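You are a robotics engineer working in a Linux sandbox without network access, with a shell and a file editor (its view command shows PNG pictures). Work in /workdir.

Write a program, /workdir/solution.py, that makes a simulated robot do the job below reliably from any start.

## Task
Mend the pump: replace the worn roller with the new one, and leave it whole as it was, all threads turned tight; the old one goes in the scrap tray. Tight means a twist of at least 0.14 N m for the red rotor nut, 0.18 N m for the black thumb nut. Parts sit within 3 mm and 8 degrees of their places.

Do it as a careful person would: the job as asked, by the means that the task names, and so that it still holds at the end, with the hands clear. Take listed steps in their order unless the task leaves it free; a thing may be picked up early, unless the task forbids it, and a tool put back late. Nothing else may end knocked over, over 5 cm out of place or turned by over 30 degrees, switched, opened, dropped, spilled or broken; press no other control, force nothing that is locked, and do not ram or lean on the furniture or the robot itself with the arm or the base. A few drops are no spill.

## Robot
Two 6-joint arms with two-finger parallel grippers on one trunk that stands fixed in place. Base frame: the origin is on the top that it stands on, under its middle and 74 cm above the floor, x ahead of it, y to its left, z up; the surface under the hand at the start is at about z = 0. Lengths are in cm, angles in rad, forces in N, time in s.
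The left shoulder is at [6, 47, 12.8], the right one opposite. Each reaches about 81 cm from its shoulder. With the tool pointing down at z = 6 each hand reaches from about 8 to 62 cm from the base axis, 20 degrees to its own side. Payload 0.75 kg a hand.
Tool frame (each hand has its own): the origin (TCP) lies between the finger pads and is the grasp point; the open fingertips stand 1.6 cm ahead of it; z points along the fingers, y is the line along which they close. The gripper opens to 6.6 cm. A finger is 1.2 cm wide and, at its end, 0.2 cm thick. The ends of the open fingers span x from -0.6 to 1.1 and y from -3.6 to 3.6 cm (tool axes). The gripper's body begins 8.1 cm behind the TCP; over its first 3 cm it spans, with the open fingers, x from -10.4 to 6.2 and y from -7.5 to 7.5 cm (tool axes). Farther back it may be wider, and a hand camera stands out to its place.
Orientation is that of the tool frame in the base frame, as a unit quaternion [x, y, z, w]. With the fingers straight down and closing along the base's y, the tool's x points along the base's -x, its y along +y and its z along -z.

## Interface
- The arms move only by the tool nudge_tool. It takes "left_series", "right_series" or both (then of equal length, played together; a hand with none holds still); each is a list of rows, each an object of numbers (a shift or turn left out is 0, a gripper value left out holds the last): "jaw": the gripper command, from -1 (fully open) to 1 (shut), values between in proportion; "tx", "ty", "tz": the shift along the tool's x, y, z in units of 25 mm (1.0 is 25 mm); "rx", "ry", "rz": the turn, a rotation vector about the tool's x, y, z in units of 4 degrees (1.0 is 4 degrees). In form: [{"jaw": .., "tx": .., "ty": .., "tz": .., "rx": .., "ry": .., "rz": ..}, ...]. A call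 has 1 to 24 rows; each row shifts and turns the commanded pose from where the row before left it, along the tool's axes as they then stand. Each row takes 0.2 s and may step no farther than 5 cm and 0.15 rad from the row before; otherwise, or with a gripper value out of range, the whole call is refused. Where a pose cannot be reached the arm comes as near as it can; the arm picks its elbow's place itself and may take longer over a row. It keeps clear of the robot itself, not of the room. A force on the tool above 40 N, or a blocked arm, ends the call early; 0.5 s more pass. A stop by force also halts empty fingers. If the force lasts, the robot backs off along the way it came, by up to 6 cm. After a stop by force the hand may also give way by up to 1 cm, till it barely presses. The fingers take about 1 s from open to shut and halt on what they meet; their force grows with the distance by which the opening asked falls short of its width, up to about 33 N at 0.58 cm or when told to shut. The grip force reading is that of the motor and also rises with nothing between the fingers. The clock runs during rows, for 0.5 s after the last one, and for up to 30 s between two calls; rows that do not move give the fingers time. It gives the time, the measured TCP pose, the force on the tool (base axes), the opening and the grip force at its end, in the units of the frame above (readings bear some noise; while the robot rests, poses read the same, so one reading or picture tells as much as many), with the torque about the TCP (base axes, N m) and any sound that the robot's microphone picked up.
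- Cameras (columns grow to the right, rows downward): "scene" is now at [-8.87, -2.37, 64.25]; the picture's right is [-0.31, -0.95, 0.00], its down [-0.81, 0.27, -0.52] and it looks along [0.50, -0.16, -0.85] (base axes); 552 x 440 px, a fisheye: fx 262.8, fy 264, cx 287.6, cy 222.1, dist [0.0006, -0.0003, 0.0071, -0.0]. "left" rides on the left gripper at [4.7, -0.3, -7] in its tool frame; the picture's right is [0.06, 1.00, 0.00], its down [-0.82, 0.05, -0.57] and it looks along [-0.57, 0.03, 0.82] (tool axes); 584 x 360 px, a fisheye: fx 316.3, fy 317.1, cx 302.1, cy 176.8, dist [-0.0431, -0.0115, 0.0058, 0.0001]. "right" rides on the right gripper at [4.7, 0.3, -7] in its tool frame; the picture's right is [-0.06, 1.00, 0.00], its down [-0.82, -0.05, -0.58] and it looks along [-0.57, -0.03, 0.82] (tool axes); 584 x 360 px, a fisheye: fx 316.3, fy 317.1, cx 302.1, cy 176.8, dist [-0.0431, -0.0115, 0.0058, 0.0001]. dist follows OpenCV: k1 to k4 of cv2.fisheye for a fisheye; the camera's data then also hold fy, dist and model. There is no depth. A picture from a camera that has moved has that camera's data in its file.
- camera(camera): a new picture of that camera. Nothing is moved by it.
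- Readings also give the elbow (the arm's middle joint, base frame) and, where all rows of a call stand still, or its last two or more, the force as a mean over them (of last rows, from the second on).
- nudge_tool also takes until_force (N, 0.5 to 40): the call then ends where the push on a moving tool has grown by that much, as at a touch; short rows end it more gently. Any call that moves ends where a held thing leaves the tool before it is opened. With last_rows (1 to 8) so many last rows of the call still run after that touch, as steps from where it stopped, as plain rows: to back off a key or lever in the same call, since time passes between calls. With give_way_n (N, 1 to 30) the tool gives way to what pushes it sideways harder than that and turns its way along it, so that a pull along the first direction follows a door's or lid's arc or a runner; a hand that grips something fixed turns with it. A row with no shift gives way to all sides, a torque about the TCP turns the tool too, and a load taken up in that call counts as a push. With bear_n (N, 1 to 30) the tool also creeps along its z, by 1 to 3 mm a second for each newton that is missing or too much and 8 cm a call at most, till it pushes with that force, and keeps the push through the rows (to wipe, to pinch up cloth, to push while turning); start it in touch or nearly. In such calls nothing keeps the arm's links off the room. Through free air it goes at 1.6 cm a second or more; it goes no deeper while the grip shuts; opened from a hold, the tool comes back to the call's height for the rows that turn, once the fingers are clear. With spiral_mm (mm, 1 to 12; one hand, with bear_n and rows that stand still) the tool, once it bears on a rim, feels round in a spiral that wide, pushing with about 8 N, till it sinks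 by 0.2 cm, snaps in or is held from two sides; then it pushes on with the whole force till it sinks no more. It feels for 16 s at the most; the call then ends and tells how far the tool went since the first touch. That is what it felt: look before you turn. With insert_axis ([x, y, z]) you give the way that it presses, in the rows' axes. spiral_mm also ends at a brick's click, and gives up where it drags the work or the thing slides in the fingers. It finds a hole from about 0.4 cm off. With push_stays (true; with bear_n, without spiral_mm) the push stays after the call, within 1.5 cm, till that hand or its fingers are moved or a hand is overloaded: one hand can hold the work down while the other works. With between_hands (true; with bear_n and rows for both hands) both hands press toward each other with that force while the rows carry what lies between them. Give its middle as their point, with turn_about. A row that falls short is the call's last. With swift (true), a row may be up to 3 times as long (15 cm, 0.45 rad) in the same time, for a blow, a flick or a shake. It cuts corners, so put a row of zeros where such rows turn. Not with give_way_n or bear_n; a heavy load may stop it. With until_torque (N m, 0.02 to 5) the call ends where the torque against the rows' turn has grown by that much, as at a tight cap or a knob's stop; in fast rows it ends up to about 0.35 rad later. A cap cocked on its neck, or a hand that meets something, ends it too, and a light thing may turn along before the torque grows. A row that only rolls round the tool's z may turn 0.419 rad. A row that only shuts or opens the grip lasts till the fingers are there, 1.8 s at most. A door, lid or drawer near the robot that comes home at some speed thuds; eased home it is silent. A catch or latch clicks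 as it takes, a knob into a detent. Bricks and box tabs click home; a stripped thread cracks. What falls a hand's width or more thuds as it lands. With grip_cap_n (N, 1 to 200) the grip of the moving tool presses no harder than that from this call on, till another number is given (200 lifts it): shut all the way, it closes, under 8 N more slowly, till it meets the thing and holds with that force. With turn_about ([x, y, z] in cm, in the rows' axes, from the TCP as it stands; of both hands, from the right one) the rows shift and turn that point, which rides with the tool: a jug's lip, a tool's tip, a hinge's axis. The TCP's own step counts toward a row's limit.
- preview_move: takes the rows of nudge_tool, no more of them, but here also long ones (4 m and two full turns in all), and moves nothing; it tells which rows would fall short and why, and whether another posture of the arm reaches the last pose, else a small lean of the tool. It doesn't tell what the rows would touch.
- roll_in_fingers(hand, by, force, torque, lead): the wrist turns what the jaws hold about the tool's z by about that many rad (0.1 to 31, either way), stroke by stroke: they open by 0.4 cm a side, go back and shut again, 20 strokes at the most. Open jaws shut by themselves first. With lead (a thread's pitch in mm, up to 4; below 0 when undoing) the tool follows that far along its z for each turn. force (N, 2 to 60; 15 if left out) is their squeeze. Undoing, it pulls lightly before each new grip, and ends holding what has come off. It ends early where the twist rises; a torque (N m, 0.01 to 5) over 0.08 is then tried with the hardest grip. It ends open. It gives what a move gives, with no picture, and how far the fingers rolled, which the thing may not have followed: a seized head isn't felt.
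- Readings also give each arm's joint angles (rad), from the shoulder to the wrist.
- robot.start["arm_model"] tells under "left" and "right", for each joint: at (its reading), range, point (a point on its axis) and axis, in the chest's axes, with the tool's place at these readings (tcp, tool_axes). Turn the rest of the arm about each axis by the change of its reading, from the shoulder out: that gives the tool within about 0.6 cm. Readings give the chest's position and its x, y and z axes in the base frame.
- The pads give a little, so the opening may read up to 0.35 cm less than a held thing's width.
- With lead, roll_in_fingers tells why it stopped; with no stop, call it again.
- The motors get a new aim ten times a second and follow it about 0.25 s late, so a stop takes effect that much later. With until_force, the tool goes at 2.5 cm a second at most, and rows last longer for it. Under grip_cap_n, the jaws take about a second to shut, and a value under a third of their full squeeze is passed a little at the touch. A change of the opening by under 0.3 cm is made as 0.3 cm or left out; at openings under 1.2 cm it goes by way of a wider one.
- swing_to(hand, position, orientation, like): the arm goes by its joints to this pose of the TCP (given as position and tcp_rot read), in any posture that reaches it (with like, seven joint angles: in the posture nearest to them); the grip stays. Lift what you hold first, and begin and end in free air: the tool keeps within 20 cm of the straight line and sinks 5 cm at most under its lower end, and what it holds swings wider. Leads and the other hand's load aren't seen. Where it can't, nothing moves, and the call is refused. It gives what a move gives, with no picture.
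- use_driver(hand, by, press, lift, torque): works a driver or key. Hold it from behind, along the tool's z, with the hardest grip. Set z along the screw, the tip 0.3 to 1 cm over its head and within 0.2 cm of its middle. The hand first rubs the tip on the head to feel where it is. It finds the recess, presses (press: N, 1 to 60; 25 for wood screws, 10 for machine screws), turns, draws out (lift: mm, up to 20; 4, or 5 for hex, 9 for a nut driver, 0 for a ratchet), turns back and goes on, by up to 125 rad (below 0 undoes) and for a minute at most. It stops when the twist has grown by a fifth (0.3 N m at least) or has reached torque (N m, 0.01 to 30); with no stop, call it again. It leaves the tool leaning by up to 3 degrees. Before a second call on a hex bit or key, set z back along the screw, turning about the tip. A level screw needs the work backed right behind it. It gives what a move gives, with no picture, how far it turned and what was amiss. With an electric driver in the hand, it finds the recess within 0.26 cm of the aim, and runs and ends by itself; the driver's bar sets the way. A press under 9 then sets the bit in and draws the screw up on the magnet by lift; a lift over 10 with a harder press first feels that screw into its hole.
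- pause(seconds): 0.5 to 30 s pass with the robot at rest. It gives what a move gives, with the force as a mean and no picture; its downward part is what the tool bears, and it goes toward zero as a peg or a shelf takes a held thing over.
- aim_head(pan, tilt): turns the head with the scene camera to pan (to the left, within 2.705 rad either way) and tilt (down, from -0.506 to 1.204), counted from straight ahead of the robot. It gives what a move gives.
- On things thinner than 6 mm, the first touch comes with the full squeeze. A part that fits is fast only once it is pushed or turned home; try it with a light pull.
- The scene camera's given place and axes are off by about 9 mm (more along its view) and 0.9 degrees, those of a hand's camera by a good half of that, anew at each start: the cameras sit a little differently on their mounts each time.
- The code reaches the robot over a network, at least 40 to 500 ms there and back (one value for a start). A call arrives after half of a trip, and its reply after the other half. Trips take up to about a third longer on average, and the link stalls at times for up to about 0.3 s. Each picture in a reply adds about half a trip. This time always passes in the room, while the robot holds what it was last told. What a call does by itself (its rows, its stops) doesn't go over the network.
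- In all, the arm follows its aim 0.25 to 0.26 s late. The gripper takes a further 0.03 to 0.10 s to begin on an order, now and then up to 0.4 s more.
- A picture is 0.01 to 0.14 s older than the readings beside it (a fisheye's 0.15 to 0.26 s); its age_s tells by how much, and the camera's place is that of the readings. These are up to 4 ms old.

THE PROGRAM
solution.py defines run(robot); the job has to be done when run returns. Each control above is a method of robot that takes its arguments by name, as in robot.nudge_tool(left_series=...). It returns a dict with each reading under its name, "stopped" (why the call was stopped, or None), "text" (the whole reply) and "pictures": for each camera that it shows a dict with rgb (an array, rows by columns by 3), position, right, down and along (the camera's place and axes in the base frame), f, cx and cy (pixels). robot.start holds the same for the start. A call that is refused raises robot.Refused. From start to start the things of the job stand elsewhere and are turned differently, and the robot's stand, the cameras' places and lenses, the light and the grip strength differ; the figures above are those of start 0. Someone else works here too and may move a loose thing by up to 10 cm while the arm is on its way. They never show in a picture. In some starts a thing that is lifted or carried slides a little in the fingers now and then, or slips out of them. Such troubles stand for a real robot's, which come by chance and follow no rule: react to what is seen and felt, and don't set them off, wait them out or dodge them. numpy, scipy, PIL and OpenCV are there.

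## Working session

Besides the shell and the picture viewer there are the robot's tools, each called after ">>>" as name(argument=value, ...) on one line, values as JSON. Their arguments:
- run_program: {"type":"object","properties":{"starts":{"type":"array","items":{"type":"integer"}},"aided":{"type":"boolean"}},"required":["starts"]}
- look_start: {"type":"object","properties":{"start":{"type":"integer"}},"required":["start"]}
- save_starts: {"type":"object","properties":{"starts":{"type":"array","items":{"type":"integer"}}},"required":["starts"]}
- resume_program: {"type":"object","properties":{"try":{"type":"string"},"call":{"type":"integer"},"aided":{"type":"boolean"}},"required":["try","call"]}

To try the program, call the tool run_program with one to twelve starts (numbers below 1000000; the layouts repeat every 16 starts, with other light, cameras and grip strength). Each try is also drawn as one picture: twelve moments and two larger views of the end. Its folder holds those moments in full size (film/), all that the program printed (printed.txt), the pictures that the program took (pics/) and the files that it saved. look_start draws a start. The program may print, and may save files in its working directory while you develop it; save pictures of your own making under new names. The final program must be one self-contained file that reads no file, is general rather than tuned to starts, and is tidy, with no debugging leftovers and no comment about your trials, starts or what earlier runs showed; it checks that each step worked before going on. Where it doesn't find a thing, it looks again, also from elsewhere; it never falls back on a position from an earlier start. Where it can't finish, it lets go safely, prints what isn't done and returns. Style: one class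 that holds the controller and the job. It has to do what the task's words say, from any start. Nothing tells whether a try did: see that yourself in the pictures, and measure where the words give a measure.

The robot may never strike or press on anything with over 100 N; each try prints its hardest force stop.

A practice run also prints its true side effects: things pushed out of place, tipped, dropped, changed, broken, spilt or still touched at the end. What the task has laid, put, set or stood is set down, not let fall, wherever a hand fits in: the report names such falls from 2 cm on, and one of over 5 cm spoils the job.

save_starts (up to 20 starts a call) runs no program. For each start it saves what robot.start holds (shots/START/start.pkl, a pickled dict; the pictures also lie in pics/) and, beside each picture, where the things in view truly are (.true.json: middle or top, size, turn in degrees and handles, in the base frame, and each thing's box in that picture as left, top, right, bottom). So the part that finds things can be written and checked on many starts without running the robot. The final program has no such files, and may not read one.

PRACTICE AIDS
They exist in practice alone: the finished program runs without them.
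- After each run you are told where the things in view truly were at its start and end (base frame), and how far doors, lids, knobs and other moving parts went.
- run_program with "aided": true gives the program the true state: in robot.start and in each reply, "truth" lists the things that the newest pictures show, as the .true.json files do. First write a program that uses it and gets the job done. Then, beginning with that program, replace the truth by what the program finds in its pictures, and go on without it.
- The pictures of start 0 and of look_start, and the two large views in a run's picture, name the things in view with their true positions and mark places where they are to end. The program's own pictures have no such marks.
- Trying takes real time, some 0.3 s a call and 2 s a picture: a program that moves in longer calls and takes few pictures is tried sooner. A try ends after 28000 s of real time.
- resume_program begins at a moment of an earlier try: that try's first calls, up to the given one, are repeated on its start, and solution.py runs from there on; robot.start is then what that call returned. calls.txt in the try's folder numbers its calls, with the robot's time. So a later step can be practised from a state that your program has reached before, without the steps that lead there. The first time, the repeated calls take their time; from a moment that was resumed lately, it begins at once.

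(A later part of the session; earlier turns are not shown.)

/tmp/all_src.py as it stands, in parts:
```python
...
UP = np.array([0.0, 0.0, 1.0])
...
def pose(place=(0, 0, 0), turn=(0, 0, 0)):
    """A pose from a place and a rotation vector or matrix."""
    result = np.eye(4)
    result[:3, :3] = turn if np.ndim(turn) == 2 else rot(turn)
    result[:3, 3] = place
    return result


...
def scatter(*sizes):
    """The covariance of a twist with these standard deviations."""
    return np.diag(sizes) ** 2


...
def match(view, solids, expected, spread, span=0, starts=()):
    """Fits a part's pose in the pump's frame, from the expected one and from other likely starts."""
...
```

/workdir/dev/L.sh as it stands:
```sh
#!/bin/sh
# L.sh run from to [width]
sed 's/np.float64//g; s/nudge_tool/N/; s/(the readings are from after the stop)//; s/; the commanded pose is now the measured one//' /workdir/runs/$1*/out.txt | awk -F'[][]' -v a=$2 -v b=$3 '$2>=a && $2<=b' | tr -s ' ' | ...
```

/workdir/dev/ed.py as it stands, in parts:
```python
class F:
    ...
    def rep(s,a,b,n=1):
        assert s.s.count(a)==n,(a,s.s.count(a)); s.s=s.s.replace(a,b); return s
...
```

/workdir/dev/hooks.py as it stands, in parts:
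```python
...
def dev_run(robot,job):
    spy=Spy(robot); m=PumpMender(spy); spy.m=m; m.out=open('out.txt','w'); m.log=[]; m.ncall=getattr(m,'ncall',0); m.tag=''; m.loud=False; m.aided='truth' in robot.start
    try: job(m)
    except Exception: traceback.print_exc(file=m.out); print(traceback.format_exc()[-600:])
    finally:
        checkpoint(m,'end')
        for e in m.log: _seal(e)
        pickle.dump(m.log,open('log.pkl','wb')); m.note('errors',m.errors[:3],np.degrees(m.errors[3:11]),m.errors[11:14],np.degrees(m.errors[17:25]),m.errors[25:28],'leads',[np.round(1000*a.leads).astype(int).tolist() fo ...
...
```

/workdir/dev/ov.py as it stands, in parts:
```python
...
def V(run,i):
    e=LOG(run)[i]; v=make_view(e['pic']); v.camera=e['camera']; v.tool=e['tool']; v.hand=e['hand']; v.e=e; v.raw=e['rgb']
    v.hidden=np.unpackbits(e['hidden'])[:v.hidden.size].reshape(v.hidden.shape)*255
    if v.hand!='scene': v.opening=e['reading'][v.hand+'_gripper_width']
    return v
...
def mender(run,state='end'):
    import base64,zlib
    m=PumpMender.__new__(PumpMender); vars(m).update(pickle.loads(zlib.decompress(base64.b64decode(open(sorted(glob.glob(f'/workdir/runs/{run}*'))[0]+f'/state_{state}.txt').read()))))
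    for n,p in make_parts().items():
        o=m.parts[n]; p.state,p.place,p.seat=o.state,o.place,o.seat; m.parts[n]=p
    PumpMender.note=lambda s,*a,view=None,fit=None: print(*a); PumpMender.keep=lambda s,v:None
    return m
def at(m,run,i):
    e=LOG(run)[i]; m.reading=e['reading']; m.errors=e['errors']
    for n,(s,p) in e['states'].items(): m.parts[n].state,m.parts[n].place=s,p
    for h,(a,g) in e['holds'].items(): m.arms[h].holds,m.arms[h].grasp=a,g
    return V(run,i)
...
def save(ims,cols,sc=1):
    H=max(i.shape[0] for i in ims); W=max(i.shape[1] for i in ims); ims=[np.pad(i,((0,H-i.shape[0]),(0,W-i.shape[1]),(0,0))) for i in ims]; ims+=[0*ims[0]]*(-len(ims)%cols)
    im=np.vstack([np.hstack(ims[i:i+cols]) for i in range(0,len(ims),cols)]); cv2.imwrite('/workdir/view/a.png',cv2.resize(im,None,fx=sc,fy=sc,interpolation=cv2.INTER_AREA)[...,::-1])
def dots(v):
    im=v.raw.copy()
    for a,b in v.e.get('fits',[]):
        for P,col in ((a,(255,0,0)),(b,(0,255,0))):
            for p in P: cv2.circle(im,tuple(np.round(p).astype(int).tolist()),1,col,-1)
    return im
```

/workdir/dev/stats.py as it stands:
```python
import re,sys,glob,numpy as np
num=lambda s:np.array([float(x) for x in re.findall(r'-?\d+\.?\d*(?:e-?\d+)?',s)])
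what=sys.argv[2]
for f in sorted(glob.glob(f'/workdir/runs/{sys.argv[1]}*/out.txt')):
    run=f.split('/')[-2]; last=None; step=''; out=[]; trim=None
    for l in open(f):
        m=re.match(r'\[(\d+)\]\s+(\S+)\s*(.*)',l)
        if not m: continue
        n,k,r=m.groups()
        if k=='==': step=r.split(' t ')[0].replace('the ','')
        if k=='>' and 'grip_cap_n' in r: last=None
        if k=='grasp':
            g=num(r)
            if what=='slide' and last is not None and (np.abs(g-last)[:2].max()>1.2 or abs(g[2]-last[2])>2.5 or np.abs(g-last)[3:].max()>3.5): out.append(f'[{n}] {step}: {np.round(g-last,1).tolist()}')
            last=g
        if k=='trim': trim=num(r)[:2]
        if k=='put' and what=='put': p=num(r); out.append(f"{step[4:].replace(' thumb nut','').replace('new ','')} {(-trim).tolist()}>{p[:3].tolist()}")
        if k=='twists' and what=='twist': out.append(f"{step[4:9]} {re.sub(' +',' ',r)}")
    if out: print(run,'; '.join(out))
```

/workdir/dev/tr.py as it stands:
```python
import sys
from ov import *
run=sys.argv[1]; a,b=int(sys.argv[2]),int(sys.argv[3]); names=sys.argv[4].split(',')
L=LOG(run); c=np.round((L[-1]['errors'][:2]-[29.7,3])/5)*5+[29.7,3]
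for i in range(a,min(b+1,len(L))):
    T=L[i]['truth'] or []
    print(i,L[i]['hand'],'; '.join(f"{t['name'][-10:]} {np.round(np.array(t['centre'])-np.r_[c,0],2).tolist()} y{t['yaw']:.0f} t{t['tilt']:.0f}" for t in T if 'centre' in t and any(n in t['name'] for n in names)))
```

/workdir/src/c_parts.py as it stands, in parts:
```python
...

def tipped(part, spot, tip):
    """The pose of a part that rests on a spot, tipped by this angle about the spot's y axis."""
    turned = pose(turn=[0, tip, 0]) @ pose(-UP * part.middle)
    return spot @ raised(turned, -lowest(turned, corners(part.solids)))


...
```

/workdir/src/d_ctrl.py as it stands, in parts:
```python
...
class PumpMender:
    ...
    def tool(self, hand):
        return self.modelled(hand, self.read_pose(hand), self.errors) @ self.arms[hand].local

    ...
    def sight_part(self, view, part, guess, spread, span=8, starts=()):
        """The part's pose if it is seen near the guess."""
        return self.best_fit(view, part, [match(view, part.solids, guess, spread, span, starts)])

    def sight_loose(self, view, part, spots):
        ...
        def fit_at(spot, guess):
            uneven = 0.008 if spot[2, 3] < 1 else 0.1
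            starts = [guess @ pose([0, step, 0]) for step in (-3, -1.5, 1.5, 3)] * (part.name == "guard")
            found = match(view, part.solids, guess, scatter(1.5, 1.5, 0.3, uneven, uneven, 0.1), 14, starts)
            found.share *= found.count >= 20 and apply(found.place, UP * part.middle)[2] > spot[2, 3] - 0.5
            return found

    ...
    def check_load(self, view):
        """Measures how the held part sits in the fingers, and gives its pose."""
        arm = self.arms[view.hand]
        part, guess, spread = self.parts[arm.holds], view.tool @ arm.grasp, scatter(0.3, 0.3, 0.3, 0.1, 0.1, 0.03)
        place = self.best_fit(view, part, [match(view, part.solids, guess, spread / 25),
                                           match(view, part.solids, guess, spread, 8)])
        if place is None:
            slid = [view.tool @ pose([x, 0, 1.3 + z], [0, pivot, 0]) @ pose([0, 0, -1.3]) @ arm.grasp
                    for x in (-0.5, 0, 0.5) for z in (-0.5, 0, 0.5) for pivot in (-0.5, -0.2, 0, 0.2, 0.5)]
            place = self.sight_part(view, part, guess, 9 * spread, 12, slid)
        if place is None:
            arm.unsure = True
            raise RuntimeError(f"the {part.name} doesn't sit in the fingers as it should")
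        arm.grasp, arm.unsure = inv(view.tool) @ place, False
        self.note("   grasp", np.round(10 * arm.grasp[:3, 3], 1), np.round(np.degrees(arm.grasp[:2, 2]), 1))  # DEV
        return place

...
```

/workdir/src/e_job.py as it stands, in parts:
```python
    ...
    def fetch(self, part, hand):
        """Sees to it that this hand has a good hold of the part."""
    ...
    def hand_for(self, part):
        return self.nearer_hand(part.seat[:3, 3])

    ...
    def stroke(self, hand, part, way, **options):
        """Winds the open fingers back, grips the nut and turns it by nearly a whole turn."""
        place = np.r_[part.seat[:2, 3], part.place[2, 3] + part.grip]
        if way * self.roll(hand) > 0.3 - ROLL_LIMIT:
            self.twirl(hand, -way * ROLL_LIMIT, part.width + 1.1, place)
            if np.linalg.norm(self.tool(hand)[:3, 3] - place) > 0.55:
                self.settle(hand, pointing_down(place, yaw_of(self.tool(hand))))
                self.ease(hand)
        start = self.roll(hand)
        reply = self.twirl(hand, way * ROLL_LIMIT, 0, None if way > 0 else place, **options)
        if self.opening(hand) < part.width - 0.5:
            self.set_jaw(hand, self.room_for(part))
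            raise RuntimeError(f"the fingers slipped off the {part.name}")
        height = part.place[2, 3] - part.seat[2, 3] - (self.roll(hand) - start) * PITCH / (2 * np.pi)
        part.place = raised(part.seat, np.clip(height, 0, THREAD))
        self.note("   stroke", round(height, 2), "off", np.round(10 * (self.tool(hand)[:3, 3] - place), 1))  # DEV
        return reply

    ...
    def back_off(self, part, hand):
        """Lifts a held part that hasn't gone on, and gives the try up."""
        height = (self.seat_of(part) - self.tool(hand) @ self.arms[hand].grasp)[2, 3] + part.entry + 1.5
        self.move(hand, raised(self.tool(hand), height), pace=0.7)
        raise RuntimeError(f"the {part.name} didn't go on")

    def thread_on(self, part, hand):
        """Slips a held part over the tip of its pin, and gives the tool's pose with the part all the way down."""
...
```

```bash
cd /workdir; sh dev/L.sh 023_start54 344 382 170 | grep -v -E 'local|learn|grasp|part '; echo; sh dev/L.sh 024_start6 340 378 170 | grep -v -E 'local|learn|trim'
```

```text
[348] offset [ 0.5 -0.4 34.2] [-4.9, -9.1, -3.6]
[350] offset [ 0.6 1. 14.4] [9.5, 14.8, 4.4]
[350] trim right [-0.6 -1. -0. ] [-0.4 0.2 -0.1] [ -0.7 -55.1 13.9 0.9 -12.2 0.9]
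[351] trim right [ 1.3 2. -0.4] [ 0. -0.1 0. ] [ -0.7 -50.2 4.9 -0.1 0.8 0.9]
[352] trim right [-0.1 0.2 -0.8] [-0.3 0.2 0. ] [ -0.7 -50.2 4. 0.9 -4.9 0.9]
[354] offset [1. 0.5 2.7] [7.7, 11.5, 6.7]
[354] put [1. 0.5 2.7]
[356] offset [ 0.5 0.7 11.2] [-8.3, -13.8, -4.8]
[356] trim right [-1. -0.9 0. ] [-0. 0.3 0. ] [ 2.4 -12. -2.6 -2.8 2.4 3.5]
[357] trim right [ 0.2 -0.3 0. ] [ 0.3 -0. 0.1] [ 1.4 -17. 4.4 4.9 -2.5 0.5]
[359] offset [-0.7 1.5 4.3] [6.8, 13.2, 6.5]
[359] put [-0.7 1.5 4.3]
[361] offset [ 0.3 -1.4 10.8] [-9.6, -13.8, -4.3]
[361] trim right [-0.4 0.4 0. ] [-0. 0.1 0.1] [ -2.6 -5.9 -16.7 -4.1 7.2 -1. ]
[362] trim right [-0. 0. -0.9] [ 0. -0.2 0.1] [ -0.6 -10.9 -4.7 -0.5 -2.8 -1. ]
[364] offset [1. 0.1 3.1] [9.1, 14.6, 6.7]
[364] put [1. 0.1 3.1]
[366] offset [ 1.2 -0.6 12.2] [-7.5, -14.0, -4.8]
[366] trim right [-1.8 -0.4 -0. ] [-0.1 0.3 -0.1] [ 2. -11.1 -3.7 -0.9 1.4 0.9]
[367] trim right [-0.1 -0.2 0.4] [ 0.1 -0.2 -0.1] [ 2. -16.1 5.3 6.3 -0.3 0.9]
[369] offset [-0.9 0.9 4.4] [7.5, 12.3, 8.6]
[369] put [-0.9 0.9 4.4]
[370] !! the left thumb nut didn't go on 
[370] == fit the left thumb nut 1 t 647.8
[372] offset [ 0.4 0.6 33.5] [-9.5, -14.1, -6.0]
[374] offset [ 1.9 -0.3 10.7] [10.2, 15.3, 3.3]
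[374] trim right [-1.9 0.3 0. ] [0.2 0.3 0.3] [ 2.2 -55.9 9.1 2. -7.4 -3.7]
[375] trim right [ 2.1 2.5 -0.4] [ 0.6 -0.4 -0. ] [ 2.2 -52.9 3.2 2.4 -4.5 0.3]
[376] trim right [-0.3 -0.3 1. ] [-0.3 0.3 -0. ] [ 2.2 -46. -11.7 -3.2 8. 0.3]
[378] offset [1.2 0.2 3.2] [8.7, 12.7, 6.4]
[378] put [1.2 0.2 3.2]
[380] offset [ 0.4 0.3 11.6] [-8.1, -13.8, -5.4]
[380] trim right [-1. -0.4 0. ] [-0.3 0. 0.1] [ 3.9 -6.8 -13. 3. 8.6 4. ]
[381] trim right [-0. -0.2 1. ] [ 0.1 -0.2 0.2] [ 3.9 -14.8 -3. 4.3 0.5 2. ]

[341] part rotor nut [ 0.01 -0.03 9.44] tilt 0.5 104 1.0 #86
[341] seated [ 0.1 -0.3 1.4]
[341] CHECKPOINT 04 after call 341
[341] == fit the guard 0 t 669.2
[341] guess guard [-13.97 -3.07 0. ] right
[343] fallen [] upright [0.98 0.97]
[343] part guard [-13.98 -3.15 0.03] tilt 0.0 64 0.98 #87
[345] part guard [-13.98 -3.15 0.03] tilt 0.0 0 0.0 #88
[345] !! the guard is no longer where it was 
[345] == fit the guard 1 t 674.8
[345] guess guard [-13.98 -3.15 0.03] right
[347] fallen [] upright [0.7 0. ]
[347] part guard [-22.83 -3.6 0.06] tilt 0.0 26 0.7 #89
[349] part guard [-22.88 -2.75 -0.06] tilt 0.0 48 0.68 #90
[351] part guard [-22.88 -2.29 -0.11] tilt 0.1 55 0.77 #91
[353] part guard [-22.9 -2.25 -0.1 ] tilt 0.1 53 0.77 #92
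[355] > N right {'grip_cap_n': 200} t 687.3 at [-22.95 -1.89 1.61] F [-1.4, -7.5, 1.7] Tz -0.01 w 5.31 32.0 roll -0.105 lead [ 0 -1 -12 5 1 -2] 
[357] part guard [-23. -2.32 2.89] tilt 0.2 41 0.72 [0.72 0.71] #93
[357] grasp [ 3.8 -0. 16.8] [-0.8 -0.1]
[359] part guard [-0.4 -0.13 15.72] tilt 0.5 47 0.82 [0.82 0.8 ] #94
[359] grasp [ 3.6 -0. 16.8] [-0.8 -0.1]
[359] offset [-3.7 -1.5 44.2] [-7.3, -9.4, -5.3]
[361] part guard [-0.05 -0.12 13.29] tilt 0.7 44 0.77 [0.77 0.79] #95
[361] grasp [ 3.5 -0. 16.8] [-0.8 0.1]
[361] offset [-0.3 -1.3 20.3] [0.3, 2.0, 3.8]
[364] part guard [ 0.05 0.02 11.98] tilt 4.6 25 0.44 [0.25 0.44] #96
[364] part guard [-0.11 1.93 12.79] tilt 6.7 49 0.77 #96
[364] grasp [-16.2 0.8 11. ] [6.3 0.5]
[364] offset [-0.9 19.4 15. ] [1.8, 0.1, 11.3]
[364] put [-0.9 19.4 15. ]
[365] home [ 0.3 -0. 8.9] [0.0, 0.6, 21.8]
[366] home [0.5 0.3 8.9] [-0.6, -2.5, 24.9]
[367] !! the guard didn't go on 
[367] == fit the guard 2 t 703.8
[370] part guard [-13.92 -3.23 2.93] tilt 8.1 64 0.98 [0.06 0.98] #98
[370] grasp [-15.2 -0.1 18.8] [-1.6 0. ]
[372] lowered [-0.3 1. -0.3] [1.6, 0.7, 16.3]
[375] guess guard [-14.03 -2.91 0. ] right
[377] fallen [] upright [0.97 0.97]
[377] part guard [-14.07 -2.96 0.02] tilt 0.0 63 0.97 #99
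```

```bash
cd /workdir; for r in 019_start0 020_start17 020_start25; do echo "-- $r"; grep -B3 -A4 'slipped out' runs/$r/out.txt | tr -s ' ' | cut -c1-220 | head -12; done; grep -l 'left the tool' runs/0*/out.txt; python3 dev/stats.py 023 slide | cut -c1-220; python3 dev/stats.py 021 slide | cut -c1-220
```

```text
-- 019_start0
 self.lose(hand)
 ~~~~~~~~~^^^^^^
 File "solution.py", line 973, in lose
 raise RuntimeError(f"the {part.name} slipped out of the fingers")
RuntimeError: the right thumb nut slipped out of the fingers
[71] CHECKPOINT end after call 71
[71] errors [29.65 2.99 0.01] [-0.78 -0.6 0.84 2.25 -0.67 1.37 0.07 -0. ] [-0.22 -0.04 0.3 ] [-0.65 -0.42 0.47 1.57 0.17 -0.11 -0.02 -0.04] [-0.1 -0.33 0.28] leads [[[-4, -36, -13, -4, -6, -4], [4, -4, 0, 4, 5, 5]], [[-4
-- 020_start17
[247] !! the rotor nut didn't go on
[247] == fit the rotor nut 1 t 514.2
[248] > nudge_tool right {} t 516.1 at [-0.23 0.07 17.61] F [-0.4, -1.4, -1.4] Tz 0.03 w 0.0 22.1 roll 2.904 lead [-13 -15 79 5 -88 650] stopped in row 3 (right hand): the held thing left the tool; the commanded pose is 
[248] !! the rotor nut slipped out of the fingers
[248] == fit the rotor nut 2 t 516.1
[251] learn right 105 0.76 maha 3.4 #66
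[251] local [-0.9 1.4 -0.5] [0.4 0.4 0.4] [-0.02 0.06 -0. ]
[251] part rotor nut [-0.08 0.05 9.72] tilt 0.2 104 1.0 #66
-- 020_start25
[292] trim right [1.7 0.2 0. ] [ 0.4 -0.6 -0. ] [ -2.9 -54. 2.6 1. -9.2 0.6]
[293] trim right [-0.9 -0.3 -0.1] [0. 0.3 0.3] [ -2.9 -47. -7.4 -0.5 2.9 -2.4]
[294] > nudge_tool right {} t 569.7 at [-0.28 0.22 14.34] F [6.5, 8.7, 3.2] Tz -0.01 w 0.0 26.0 roll -0.579 lead [ -3 -51 0 2 -3 -1] stopped in row 8 (right hand): the held thing left the tool; the commanded pose is now 
[294] !! the guard slipped out of the fingers
[294] == fit the guard 1 t 569.7
[298] learn right 71 0.26 maha 4.7 #73
[298] part guard [-0.01 -0.06 11.21] tilt 0.2 58 0.91 #73
[300] learn right 124 0.84 maha 1.8 #74
runs/012_start8/out.txt
runs/019_start0/out.txt
runs/020_start17/out.txt
runs/020_start25/out.txt
runs/021_start32/out.txt
runs/024_start10/out.txt
runs/024_start4/out.txt
023_start48 [338] fit guard 0: [-6.5, 0.0, 0.2, 0.0, -4.3]
023_start51 [412] fit left thumb nut 0: [-1.3, 0.1, -0.8, -1.5, -0.1]
023_start56 [201] fit new roller 0: [1.0, 0.0, -0.4, -4.3, 0.1]; [248] fit rotor nut 0: [-1.6, 0.0, -0.9, -1.7, 0.0]
023_start58 [264] fit disc 0: [0.5, 0.0, -0.5, -4.1, 0.8]
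021_start32 [337] fit guard 0: [-4.1, 0.0, 0.1, 0.3, -3.6]
021_start33 [192] fit new roller 0: [2.4, 0.0, 3.4, -26.5, -1.9]
021_start34 [245] fit disc 0: [0.8, -0.2, -0.7, -10.0, -0.9]
021_start36 [255] fit disc 0: [0.6, -0.1, 0.1, -7.1, -0.8]; [261] fit disc 0: [1.4, -0.1, -1.0, -15.1, 0.2]
021_start37 [338] fit guard 0: [-1.6, 0.1, -0.3, -0.1, 3.4]
```

```bash
cd /workdir; for r in 012_start8 019_start0 024_start10; do echo "-- $r"; grep -B5 -A1 'left the tool' runs/$r/out.txt | tr -s ' ' | cut -c1-250 | head -14; done; sh dev/L.sh 020_start17 240 248 200
```

```text
-- 012_start8
[34] > nudge_tool left {} t 55.9 at [ 2.39 5.73 14.73] F [20.4, -16.5, 11.8] Tz 0.88 w 3.91 1.0 roll -2.876 lead [35 21 23 25 39] 
[35] > nudge_tool left {'grip_cap_n': 24} t 57.2 at [ 1.66 5.07 14.72] F [-4.6, 4.5, -7.1] Tz 0.11 w 2.28 1.7 roll -2.897 lead [22 19 26 12 47] stopped in row 1 (left hand): the force on the tool passed its limit at 44 N (the readings are from after 
[35] [1.047, 0.496, 0.0, 1.161, 0.031, 1.408, -2.897]
[36] TRUE black thumb nut [ 0. 6. 13.] yaw -107.0 tilt 0 [2.8, 2.8, 1.8] [12.1, 13.9]
[36] TRUE black thumb nut [ 0. -6. 13.] yaw -90.0 tilt 0 [2.8, 2.8, 1.8] [12.1, 13.9]
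[39] > nudge_tool left {'grip_cap_n': 24} t 61.4 at [ 2.25 5.52 14.78] F [-4.7, 8.2, -3.8] Tz -0.01 w 0.0 0.0 roll -2.021 lead [ 10 -19 -2 10 -6] stopped in row 4 (left hand): the held thing left the tool; the commanded pose is now the measured one
[39] [1.037, 0.496, 0.0, 1.159, 0.021, 1.415, -2.021]
-- 019_start0
[69] grasp [-1.4 0.3 25.1] [-0. -1.2]
[69] learn right 70 0.8 maha 0.7 #18
[69] local [-0.1 -0.1 0.1] [-0.1 0.1 -0.2] [-0. 0. -0.03]
[69] RES down [1.1 0.2 0.8] True [0.9 0. 1. ] true [0. 0. 0.] tilt 0.6 [5.5, 10.9, 7.8]
[70] == off right thumb nut (0, 0)
[71] > nudge_tool right {} t 147.6 at [ 0.26 -6.06 17.16] F [-1.4, -4.0, -1.7] Tz -0.01 w 0.0 26.0 roll -2.758 lead [ -4 -45 -72 13 54 6] stopped in row 1 (right hand): the held thing left the tool; the commanded pose is now the measured one
Traceback (most recent call last):
-- 024_start10
[117] stroke 0.27 off [0.8 1.9 1.7]
[119] > nudge_tool right {'grip_cap_n': 24} t 276.4 at [ 0.17 0.29 12.13] F [0.2, 3.0, 1.0] Tz -0.03 w 2.64 21.7 roll -2.939 lead [ 1 -19 -2 -3 -1 -394] 
[119] stroke 0.37 off [1.7 2.9 3. ]
[121] > nudge_tool right {'grip_cap_n': 24} t 285.6 at [ 0.24 0.37 12.13] F [-2.0, -4.3, -0.9] Tz -0.04 w 2.6 22.8 roll -2.943 lead [ 4 -14 -7 -1 5 -390] 
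[121] stroke 0.46 off [2.4 3.7 2.1]
[123] > nudge_tool right {'grip_cap_n': 24} t 293.2 at [-1.57 1.14 12.2 ] F [0.7, 1.6, 0.4] Tz 0.03 w 0.0 22.6 roll 0.817 lead [ -26 -20 -5 -27 -10 2133] stopped in row 8 (right hand): the held thing left the tool; the commanded pose is now the measu
[124] !! the fingers slipped off the rotor nut 
[241] part rotor nut [ 0.26 -0.26 10.45] tilt 0.8 76 0.95 #63
[241] grasp [-0.5 -0.4 21.7] [-0.7 -0.2]
[241] learn right 65 0.57 maha 3.2 #63
[241] local [ 0.3 -0.3 0.3] [-0.4 -0.4 -0.3] [ 0.02 -0.03 -0.03]
[241] offset [ 2.6 -1.3 6.3] [1.0, 2.5, 3.9]
[241] trim right [-2.6 1.3 0. ] [ 0.5 0.4 -0.3] [-3.1 -8.1 2. 3.9 -1. 2.8]
[242] trim right [-0.4 0. 1.6] [ 0. -0.2 -0.1] [ -3.1 -10.1 -2. 3. 4. 4.8]
[244] part rotor nut [-0.12 -0.04 9.93] tilt 0.4 75 0.94 #64
[244] grasp [-0.8 -0.3 21.5] [-1.3 -0.3]
[244] learn right 68 0.67 maha 3.7 #64
[244] local [-0.2 0.3 -0.3] [-0.3 -0.6 0. ] [ 0.02 0.01 -0.01]
[244] offset [-1.5 1.2 0.1] [0.9, -0.5, 21.5]
[244] put [-1.5 1.2 0.1]
[246] part rotor nut [-0.11 -0.02 9.8 ] tilt 0.5 75 0.94 #65
[246] grasp [-0.9 -0.3 21.8] [-0.6 -0.5]
[246] learn right 89 0.86 maha 9.9 #65
[246] local [-0.6 -0.1 0.1] [-0.5 -1. -0. ] [ 0.04 -0.06 -0.01]
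[246] offset [-2.5 0.5 -1.1] [7.5, 11.4, -4.9]
[247] !! the rotor nut didn't go on
[247] == fit the rotor nut 1 t 514.2
[248] > N right {} t 516.1 at [-0.23 0.07 17.61] F [-0.4, -1.4, -1.4] Tz 0.03 w 0.0 22.1 roll 2.904 lead [-13 -15 79 5 -88 650] stopped in row 3 (right hand): the held thing left the tool
[248] !! the rotor nut slipped out of the fingers
[248] == fit the rotor nut 2 t 516.1
```

```bash
cd /workdir/dev; cat > /tmp/v1.py <<'E'
from ov import *
save([dots(V('024_start6',i)) for i in (89,90,91,92,93,94)],3,.8)
E
./R /tmp/v1.py; ./R tr.py 024_start6 86 96 guard; sh L.sh 024_start10 106 140 190 | grep -v -E 'local|learn'
```

```text
86 right pump guard [-14.0, -3.1, 0.4] y-90 t0
87 right pump guard [-14.0, -3.1, 0.4] y-90 t0
88 right pump guard [-22.9, -0.3, 0.4] y-89 t0
89 right pump guard [-22.9, -0.3, 0.4] y-89 t0
90 right pump guard [-22.9, -0.3, 0.4] y-89 t0
91 right pump guard [-22.9, -0.3, 0.4] y-89 t0
92 right pump guard [-22.9, -0.3, 0.4] y-89 t0
93 right pump guard [-23.0, -0.4, 3.4] y-89 t0
94 right pump guard [-0.4, 1.8, 16.1] y-90 t1
95 right pump guard [0.0, 1.8, 13.6] y-90 t1
96 right pump guard [0.0, 1.8, 12.9] y-90 t9
[106] CHECKPOINT 11 after call 106
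[106] == take off the rotor nut 0 t 233.7
[108] part rotor nut [-0.01 -0. 9.29] tilt 0.1 102 0.98 #23
[108] trim right [-0. 0.4 0. ] [-0.8 0.2 0.1] [ -3.3 -13.2 13.9 -1.1 -13.5 3.7]
[109] trim right [-1. -0.7 0.9] [ 0. 0.3 -0. ] [ 3.8 -8.1 8.8 0.2 -6. -1.5]
[110] trim right [ 1. -0.1 2.6] [ 0.2 -0.3 -0.4] [ 1.8 -9.1 4.8 1.3 -0.8 3.5]
[111] trim right [-0.9 0.7 1.8] [ 0.4 0.3 -0.4] [ 1.8 -49.3 3.8 1.8 -5.1 1.5]
[113] > N right {'grip_cap_n': 24} t 249.6 at [ 0.02 0.08 11.48] F [-1.0, -2.4, -1.1] Tz -0.01 w 2.62 21.7 roll -2.934 lead [ -2 -31 -5 -4 3 -399] 
[113] stroke 0.09 off [ 0.2 0.8 -0.7]
[115] > N right {'grip_cap_n': 24} t 258.7 at [ 0.07 0.14 11.64] F [0.6, 1.4, 1.0] Tz -0.03 w 2.64 18.9 roll -2.944 lead [ -1 -30 -4 1 0 -389] 
[115] stroke 0.18 off [0.7 1.4 0. ]
[117] > N right {'grip_cap_n': 24} t 267.5 at [ 0.08 0.19 11.9 ] F [2.7, 6.6, 9.6] Tz -0.07 w 2.64 18.7 roll -2.943 lead [ -1 -24 -5 -1 -2 -390] 
[117] stroke 0.27 off [0.8 1.9 1.7]
[119] > N right {'grip_cap_n': 24} t 276.4 at [ 0.17 0.29 12.13] F [0.2, 3.0, 1.0] Tz -0.03 w 2.64 21.7 roll -2.939 lead [ 1 -19 -2 -3 -1 -394] 
[119] stroke 0.37 off [1.7 2.9 3. ]
[121] > N right {'grip_cap_n': 24} t 285.6 at [ 0.24 0.37 12.13] F [-2.0, -4.3, -0.9] Tz -0.04 w 2.6 22.8 roll -2.943 lead [ 4 -14 -7 -1 5 -390] 
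[121] stroke 0.46 off [2.4 3.7 2.1]
[123] > N right {'grip_cap_n': 24} t 293.2 at [-1.57 1.14 12.2 ] F [0.7, 1.6, 0.4] Tz 0.03 w 0.0 22.6 roll 0.817 lead [ -26 -20 -5 -27 -10 2133] stopped in row 8 (right hand): the held thing
[124] !! the fingers slipped off the rotor nut 
[124] == take off the rotor nut 1 t 294.5
[127] part rotor nut [-0. -0. 9.75] tilt 0.1 103 0.99 #24
[127] trim right [-1.4 2.1 0. ] [ 0.1 0.2 -0.1] [ -2. -21.2 2.3 -1.8 -9.1 6.4]
[128] trim right [0.3 0.4 2.4] [-0.4 -0.4 0.3] [ 0. -20.2 -6.7 2.2 -3.6 3.4]
[129] trim right [ 0.9 -0.5 1.7] [ 0. 0.1 -0.1] [ 0.9 -6.3 4.3 -1.5 -5.6 -5.2]
[131] > N right {'grip_cap_n': 24} t 307.2 at [-0. 0.06 11.74] F [4.8, 11.4, 2.1] Tz -0.09 w 2.7 19.8 roll -2.934 lead [ 1 -32 -7 -1 4 -399] 
[131] stroke 0.54 off [-0. 0.6 -2.6]
[133] > N right {'grip_cap_n': 24} t 316.0 at [ 0.13 0.12 12.12] F [3.8, 5.7, 0.6] Tz -0.03 w 2.68 19.5 roll -2.937 lead [ 4 -35 -2 1 -4 -396] 
[133] stroke 0.64 off [1.3 1.2 0.2]
[134] > N right {'grip_cap_n': 200} t 317.3 at [ 0.14 0.15 12.12] F [3.4, 6.9, 1.9] Tz 0.0 w 2.64 32.3 roll -2.95 lead [ -2 -30 -3 0 0 0] 
[136] part rotor nut [ 0.06 -0.06 11.62] tilt 0.4 74 0.89 [0.89 0.93] #25
[136] grasp [-2.2 -0.2 21.9] [ 0.4 -0.3]
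[140] part rotor nut [ 0.14 -17.16 4.06] tilt 0.6 75 0.9 [0.9 0.92] #27
[140] grasp [-2.1 -0.2 21.7] [ 0.2 -0.3]
```

View /workdir/view/a.png

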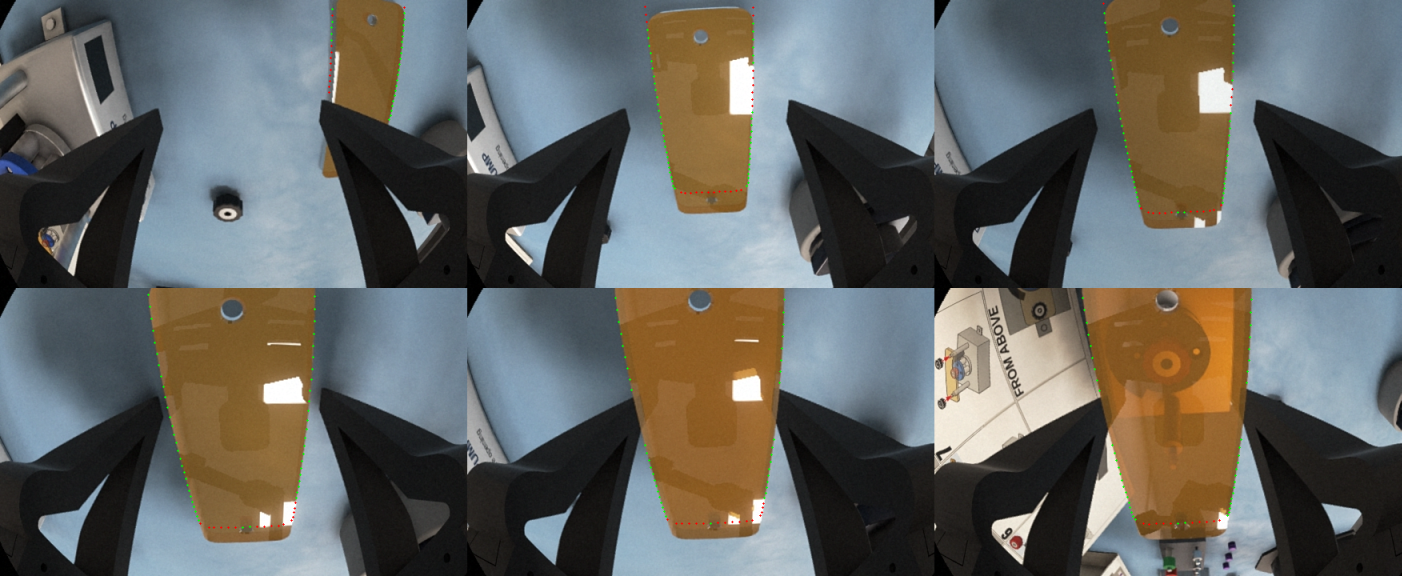

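```bash
cd /workdir/dev; cat > /tmp/p3.py <<'E'
from ed import F
with F('src/c_parts.py') as f:
    f.rep('''def tipped(part, spot, tip):''','''def match_part(view, part, guess, spread, span=8, starts=()):
    """Fits a part's pose. The guard's long sides fit anywhere along it, so its ends are sought too."""
    along = [guess @ pose([0, step, 0]) for step in np.linspace(-3.15, 3.15, 10)] * (part.name == "guard")
    return match(view, part.solids, guess, spread, span, [*starts, *along])


def tipped(part, spot, tip):''')
with F('src/d_ctrl.py') as f:
    f.rep("[match(view, part.solids, guess, spread, span, starts)])","[match_part(view, part, guess, spread, span, starts)])")
    f.rep("""            starts = [guess @ pose([0, step, 0]) for step in (-3, -1.5, 1.5, 3)] * (part.name == "guard")
            found = match(view, part.solids, guess, scatter(1.5, 1.5, 0.3, uneven, uneven, 0.1), 14, starts)
""","""            found = match_part(view, part, guess, scatter(1.5, 1.5, 0.3, uneven, uneven, 0.1), 14)
""")
    f.rep("match(view, part.solids, guess, spread, 8)])","match_part(view, part, guess, spread)])")
with F('src/e_job.py') as f:
    f.rep("""            if np.linalg.norm(self.tool(hand)[:3, 3] - place) > 0.55:
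""","""            self.note("   wound", np.round(10 * (self.tool(hand)[:3, 3] - place), 1))  # DEV
            if np.linalg.norm((self.tool(hand)[:3, 3] - place) / [0.25, 0.25, 0.55]) > 1:
""")
E
./R /tmp/p3.py; cat > t25.py <<'E'
from ov import *
run='024_start6'; m=mender(run); g=m.parts['guard']
v=at(m,run,90); p=m.sight_part(v,g,pose([-22.83,-3.6,0.06],UP*0.01),scatter(1,1,.3,.008,.008,.04),24)
v=at(m,run,91); p=m.sight_part(v,g,pose([-22.88,-2.75,0.0],UP*0.01),scatter(.4,.4,.3,.008,.008,.04),9)
for i in (93,94,95):
    v=at(m,run,i); m.check_load(v)
E
./R t25.py; cat > e17.py <<'E'
LEFT=2
def job(m):
    m.loud=True; m.setbacks=0
    part=m.parts['left thumb nut']; hand=m.hand_for(part)
    m.fetch(part,hand)
    for k in range(2):
        try: m.thread_on(part,hand); m.note('ON'); m.back_off(part,hand)
        except RuntimeError as e: m.note('!!',e)
def run(robot): dev_run(robot,job)
E
cd ..; sh dev/mk.sh e17 runs/023_start54/state_02.txt; grep 'CHECKPOINT 02' runs/023_start54/out.txt
```

```text
   part guard [-22.93  -0.26  -0.11] tilt 0.5 85 0.92
   part guard [-22.92  -0.49  -0.09] tilt 0.3 71 0.9
   part guard [-23.05  -0.85   2.96] tilt 1.0 54 0.83 [0.72 0.83]
   grasp [-11.    0.2  16.2] [ 0.3 -0. ]
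   part guard [-0.4  -0.13 15.72] tilt 0.5 47 0.82 [0.82 0.86]
   grasp [ 3.6 -0.  16.8] [-0.8 -0.1]
   part guard [-0.06  1.5  13.31] tilt 0.1 60 0.92 [0.77 0.92]
   grasp [-12.7   0.1  16.6] [-0.2  0. ]
[336] CHECKPOINT 02 after call 336
```

>>> resume_program(try="023_start54", call=336, aided=true)

```text
start 54: the program ran to its end; ended at 647 s after 34 calls; force stops 0; side effects: pump nut0 is still touched; picture: runs/025_start54/film.png
truly, at the start (base frame, cm): steel rotor middle [34.7, -7.0, 7.3], turned -90.0 degrees; roller middle [35.9, -21.9, 1.1], turned -122.0 degrees; roller middle [36.6, -7.0, 7.3], turned -90.0 degrees; roller middle [34.7, -5.1, 7.3], turned -90.0 degrees; blue rotor disc middle [34.7, -7.0, 8.9], turned -90.0 degrees; amber pump guard middle [34.7, -7.0, 11.7], turned -90.0 degrees; black thumb nut middle [34.7, -1.0, 13.0], turned -90.0 degrees; black thumb nut middle [34.7, -13.0, 13.0], turned -90.0 degrees; worn roller middle [32.8, -7.0, 7.3], turned -90.0 degrees; scrap tray top [40.6, -34.5, 0.4], turned -84.0 degrees; yellow piston middle [37.2, 39.8, 4.0], turned 90.0 degrees; filling nozzle middle [32.2, 39.8, 3.4], turned 90.0 degrees; red piston middle [37.2, 35.0, 4.0], turned 90.0 degrees; filling nozzle middle [32.2, 35.0, 3.4], turned 90.0 degrees; green piston middle [37.2, 30.2, 4.0], turned 90.0 degrees; leaflet middle [58.5, 59.0, 13.3], turned -90.0 degrees
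truly, at the end (base frame, cm): steel rotor middle [34.7, -7.0, 7.3], turned -91.0 degrees; roller middle [36.6, -7.0, 7.3], turned -91.0 degrees; roller middle [34.8, -5.1, 7.3], turned -91.0 degrees; blue rotor disc middle [34.7, -7.0, 8.9], turned -91.0 degrees; amber pump guard middle [34.7, -7.0, 11.7], turned -90.0 degrees; black thumb nut middle [34.7, -1.1, 15.3], turned -158.0 degrees; black thumb nut middle [34.7, -13.0, 13.0], turned 59.0 degrees; worn roller middle [40.4, -34.9, 1.5], turned 92.0 degrees; scrap tray top [40.6, -34.5, 0.4], turned -84.0 degrees; leaflet middle [52.5, -4.0, 13.3], turned -86.0 degrees; filling nozzle middle [32.2, 30.2, 3.4], turned 90.0 degrees; green piston middle [37.2, 30.2, 4.0], turned 90.0 degrees; filling nozzle middle [32.2, 35.0, 3.4], turned 90.0 degrees; red piston middle [37.2, 35.0, 4.0], turned 90.0 degrees; filling nozzle middle [32.2, 39.8, 3.4], turned 90.0 degrees; yellow piston middle [37.2, 39.8, 4.0], turned 90.0 degrees
```

```bash
cd /workdir; sh dev/L.sh 025_start54 346 400 190 | grep -v -E 'local|learn|grasp|part '; cat dev/stats.py; python3 dev/stats.py 023 put | cut -c1-330
```

```text
[346] > N right {} t 624.8 at [-1.32 6.25 17.96] F [-8.1, -13.9, -4.7] Tz 0.0 w 2.64 32.0 roll -2.456 lead None 
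[347] > N right {} t 625.9 at [-0.11 5.96 17.9 ] F [-2.3, -2.4, 0.2] Tz -0.03 w 2.64 32.0 roll -2.707 lead None 
[348] offset [ 0.1 -0.5 32.6] [-2.3, -2.4, 0.2]
[349] > N right {} t 627.2 at [-0.09 6.02 16.21] F [9.7, 15.0, 4.5] Tz -0.02 w 2.64 31.9 roll -2.707 lead None 
[350] offset [ 0.5 1.5 15.6] [9.7, 15.0, 4.5]
[350] trim right [-0.5 -1.5 0. ] [-0.4 0.5 -0. ] [ -2.9 -55.6 15.3 3.7 -13.7 -0.8]
[351] > N right {} t 628.3 at [-0.2 5.76 16.18] F [7.5, 15.4, 2.7] Tz -0.05 w 2.64 31.7 roll -2.709 lead None 
[351] trim right [1. 1.9 0.5] [ 0.4 -0. -0.2] [ -0.9 -50.7 5.4 -4.8 1.3 1.2]
[352] > N right {} t 629.3 at [-0.05 5.83 16.12] F [3.8, 7.9, 0.4] Tz -0.01 w 2.64 31.9 roll -2.709 lead None 
[352] trim right [-0.6 1. 1. ] [-0.2 0.4 -0. ] [ -0.9 -46.7 -3.6 -0.8 -0.2 1.2]
[353] > N right {} t 630.2 at [-0.03 5.98 16.2 ] F [6.4, 11.7, 1.6] Tz -0.02 w 2.64 32.5 roll -2.709 lead None 
[353] trim right [-0.9 -0.6 0.2] [-0.5 0.5 -0. ] [ -0.9 -46.7 -1.5 6. -3.7 1.2]
[354] > N right {} t 631.2 at [-0.13 5.77 16.23] F [0.0, -0.1, -3.2] Tz -0.02 w 2.64 32.0 roll -2.709 lead None 
[354] trim right [ 0.2 1.6 -0.1] [-0.1 0.2 -0. ] [ -0.9 -44.8 -5.5 6. 0.8 1.2]
[355] > N right {} t 632.1 at [-0.09 5.98 16.23] F [6.1, 10.5, 0.9] Tz 0.04 w 2.64 31.7 roll -2.709 lead None 
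[355] trim right [-0.2 -0.7 -0.1] [-0.6 0.4 -0. ] [ -0.9 -44.8 -3.4 7. -4.2 1.2]
[356] > N right {} t 634.7 at [-0.02 5.88 14.7 ] F [8.5, 13.2, 5.5] Tz -0.01 w 2.64 32.2 roll -2.71 lead None 
[357] offset [ 1.2 -0.1 0.5] [8.5, 13.2, 5.5]
[357] put [ 1.2 -0.1 0.5]
[357] ON
[358] > N right {} t 636.2 at [-0.03 5.82 15.69] F [-6.0, -8.5, -4.0] Tz 0.02 w 2.64 31.8 roll -2.71 lead None 
[358] !! the left thumb nut didn't go on
[359] > N right {} t 637.2 at [-0.09 5.68 18.15] F [-8.1, -13.0, -6.4] Tz 0.04 w 2.64 32.3 roll -2.709 lead None 
[360] offset [ 0.6 -2.6 35.1] [-8.1, -13.0, -6.4]
[361] > N right {} t 638.5 at [-0.14 6.06 16.09] F [9.0, 15.8, 4.1] Tz -0.02 w 2.64 31.5 roll -2.704 lead None 
[362] offset [ 0.1 1.9 14.3] [9.0, 15.8, 4.1]
[362] trim right [-0.1 -1.9 0. ] [-0.4 0.3 0. ] [ 1.1 -56.5 13.7 4.7 -12.9 3. ]
[363] > N right {} t 639.6 at [-0.23 5.54 16.13] F [7.5, 10.5, 1.2] Tz 0.02 w 2.64 32.5 roll -2.704 lead None 
[363] trim right [ 0.9 3.9 -0.5] [0.5 0.2 0. ] [ 1.1 -42.6 -8.2 1.5 8.2 3. ]
[364] > N right {} t 640.5 at [-0.19 5.78 16.2 ] F [-9.2, -12.4, -5.1] Tz -0.01 w 2.64 32.7 roll -2.704 lead None 
[364] trim right [ 0.7 1.4 -1.2] [ 0. -0.2 0.1] [ -1.5 -0.4 -19.6 2. 6.8 1.6]
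[365] > N right {} t 641.5 at [ 0. 6.03 16.17] F [-7.8, -12.5, -3.7] Tz 0.0 w 2.64 32.1 roll -2.705 lead None 
[365] trim right [-1.3 -1.3 -0.9] [-0.4 0. 0.1] [ 0.5 -9.4 -4.6 2. -12.2 2.6]
[366] > N right {} t 642.4 at [-0.19 5.82 16.13] F [-4.8, -9.1, -3.3] Tz 0.04 w 2.64 31.9 roll -2.705 lead None 
[366] trim right [ 0.7 1.1 -0.5] [ 0.3 -0.5 0.1] [ 0.5 -11.4 -5.6 3.4 1. 2.6]
[367] > N right {} t 643.4 at [-0.12 6.01 16.12] F [-7.6, -13.6, -3.7] Tz -0.01 w 2.64 31.9 roll -2.705 lead None 
[367] trim right [ 0. -0.9 -0.4] [ 0.1 -0.4 0.1] [ 0.5 -14.4 1.4 0.4 -11. 2.6]
[368] > N right {} t 645.9 at [ 0.01 5.88 14.68] F [8.5, 13.7, 5.8] Tz -0.01 w 2.64 31.6 roll -2.707 lead None 
[369] offset [ 1.5 -0.1 0.3] [8.5, 13.7, 5.8]
[369] put [ 1.5 -0.1 0.3]
[369] ON
[370] > N right {} t 647.4 at [-0.06 5.79 16.41] F [-8.8, -13.3, -4.8] Tz 0.01 w 2.64 31.7 roll -2.707 lead None 
[370] !! the left thumb nut didn't go on
[370] CHECKPOINT end after call 370
[370] errors [33.63 -6.97 0. ] [-1.1 -0.23 0.45 2.29 3.05 0.89 -0.13 0.05] [-0.52 0.27 -0.38] [ 0.42 -0.13 0.31 -0.65 2.16 -2.5 -0.06 -0.06] [ 0.12 -0.28 0.21] leads [[[-2, -37, -14, -4, -4,
import re,sys,glob,numpy as np
num=lambda s:np.array([float(x) for x in re.findall(r'-?\d+\.?\d*(?:e-?\d+)?',s)])
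what=sys.argv[2]
for f in sorted(glob.glob(f'/workdir/runs/{sys.argv[1]}*/out.txt')):
    run=f.split('/')[-2]; last=None; step=''; out=[]; trim=None
    for l in open(f):
        m=re.match(r'\[(\d+)\]\s+(\S+)\s*(.*)',l)
        if not m: continue
        n,k,r=m.groups()
        if k=='==': step=r.split(' t ')[0].replace('the ','')
        if k=='>' and 'grip_cap_n' in r: last=None
        if k=='grasp':
            g=num(r)
            if what=='slide' and last is not None and (np.abs(g-last)[:2].max()>1.2 or abs(g[2]-last[2])>2.5 or np.abs(g-last)[3:].max()>3.5): out.append(f'[{n}] {step}: {np.round(g-last,1).tolist()}')
            last=g
        if k=='trim': trim=num(r)[:2]
        if k=='put' and what=='put': p=num(r); out.append(f"{step[4:].replace(' thumb nut','').replace('new ','')} {(-trim).tolist()}>{p[:3].tolist()}")
        if k=='twists' and what=='twist': out.append(f"{step[4:9]} {re.sub(' +',' ',r)}")
    if out: print(run,'; '.join(out))
023_start48 roller 0 [-0.5, 0.2]>[-1.0, 0.4, 13.3]; disc 0 [-0.1, 0.1]>[-0.6, 0.4, 6.1]; rotor nut 0 [0.6, 0.2]>[-1.2, 0.6, 0.6]; guard 0 [-1.0, 0.4]>[-0.8, -6.6, 4.6]; right 0 [0.5, -0.0]>[0.1, 0.2, 0.2]; left 0 [-0.5, 0.2]>[-0.5, 0.0, 0.5]
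023_start49 roller 0 [0.1, -0.2]>[-0.6, -0.0, 17.0]; disc 0 [-0.1, -0.0]>[-0.7, 0.4, 7.3]; rotor nut 0 [-0.2, -0.1]>[-0.3, 0.4, -0.2]; guard 0 [-0.6, -0.4]>[-0.1, -0.5, 6.7]; right 0 [0.1, -0.2]>[1.3, 0.2, 0.5]; left 0 [-0.7, -0.1]>[1.2, 0.9, 0.8]
023_start51 roller 0 [-0.1, 0.3]>[-0.2, 0.0, 17.9]; disc 0 [-0.2, 0.2]>[-0.2, -0.3, 8.7]; rotor nut 0 [-0.2, -0.5]>[-1.0, 0.5, 0.4]; guard 0 [0.6, -0.1]>[0.3, -0.5, 10.2]; right 0 [0.3, -0.4]>[0.7, 0.5, 1.1]; left 0 [0.6, -0.2]>[-0.3, -0.1, 0.5]
023_start52 roller 0 [-0.0, -0.5]>[-0.2, -1.7, 17.4]; disc 0 [-1.0, 0.3]>[-1.1, 0.0, 6.3]; rotor nut 0 [-0.1, -1.3]>[-0.7, 0.5, -0.1]; guard 0 [0.5, 0.2]>[0.2, 1.1, 10.2]; right 0 [0.1, 0.7]>[1.2, 0.8, 2.2]; left 0 [-0.1, 0.3]>[-0.1, 0.2, -0.0]
023_start54 roller 0 [0.4, 0.6]>[-0.8, -0.2, 18.4]; disc 0 [-0.2, 0.3]>[-0.7, 0.3, 9.4]; rotor nut 0 [-0.3, -0.7]>[0.3, 0.1, -0.0]; guard 0 [0.0, -1.0]>[-0.0, -0.6, 7.4]; right 0 [-0.1, -0.1]>[1.5, -0.6, -0.3]; left 0 [0.1, -0.2]>[1.0, 0.5, 2.7]; left 0 [-0.2, 0.3]>[-0.7, 1.5, 4.3]; left 0 [0.0, -0.0]>[1.0, 0.1, 3.1]; left 0 [0.
023_start56 roller 0 [-0.5, 0.3]>[-0.4, 1.1, 27.0]; disc 0 [0.6, 0.4]>[-0.2, 0.5, 7.5]; rotor nut 0 [-0.1, 0.1]>[0.1, 0.1, 1.2]; guard 0 [-0.6, 0.2]>[-0.4, -0.6, 5.0]; right 0 [-0.1, -0.4]>[-0.1, -0.5, 0.6]; left 0 [-0.2, 0.5]>[0.3, -0.4, 0.2]
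023_start57 roller 0 [0.5, 0.1]>[-0.9, 0.9, 18.0]; disc 0 [0.0, 0.4]>[-0.1, 0.7, 17.9]; disc 0 [-0.5, 0.7]>[-0.2, -0.3, 7.2]; rotor nut 0 [0.1, -0.1]>[0.6, 1.3, 0.2]; guard 0 [-0.5, -0.1]>[-0.1, 0.5, 8.4]; right 0 [-0.1, 0.3]>[0.9, 0.4, 0.3]; left 0 [0.1, 0.4]>[-0.3, -0.2, 0.7]
023_start58 roller 1 [-0.2, 0.2]>[-0.4, -0.4, 15.9]; disc 0 [0.3, 0.5]>[-0.7, -0.7, 6.3]; rotor nut 0 [-0.1, -0.2]>[-0.3, 0.4, 0.5]; guard 0 [0.5, 0.9]>[-0.7, 0.1, 10.2]; right 0 [0.5, -0.3]>[-0.5, 0.2, 0.9]; left 0 [0.5, -0.2]>[-0.4, 0.1, 0.3]
```

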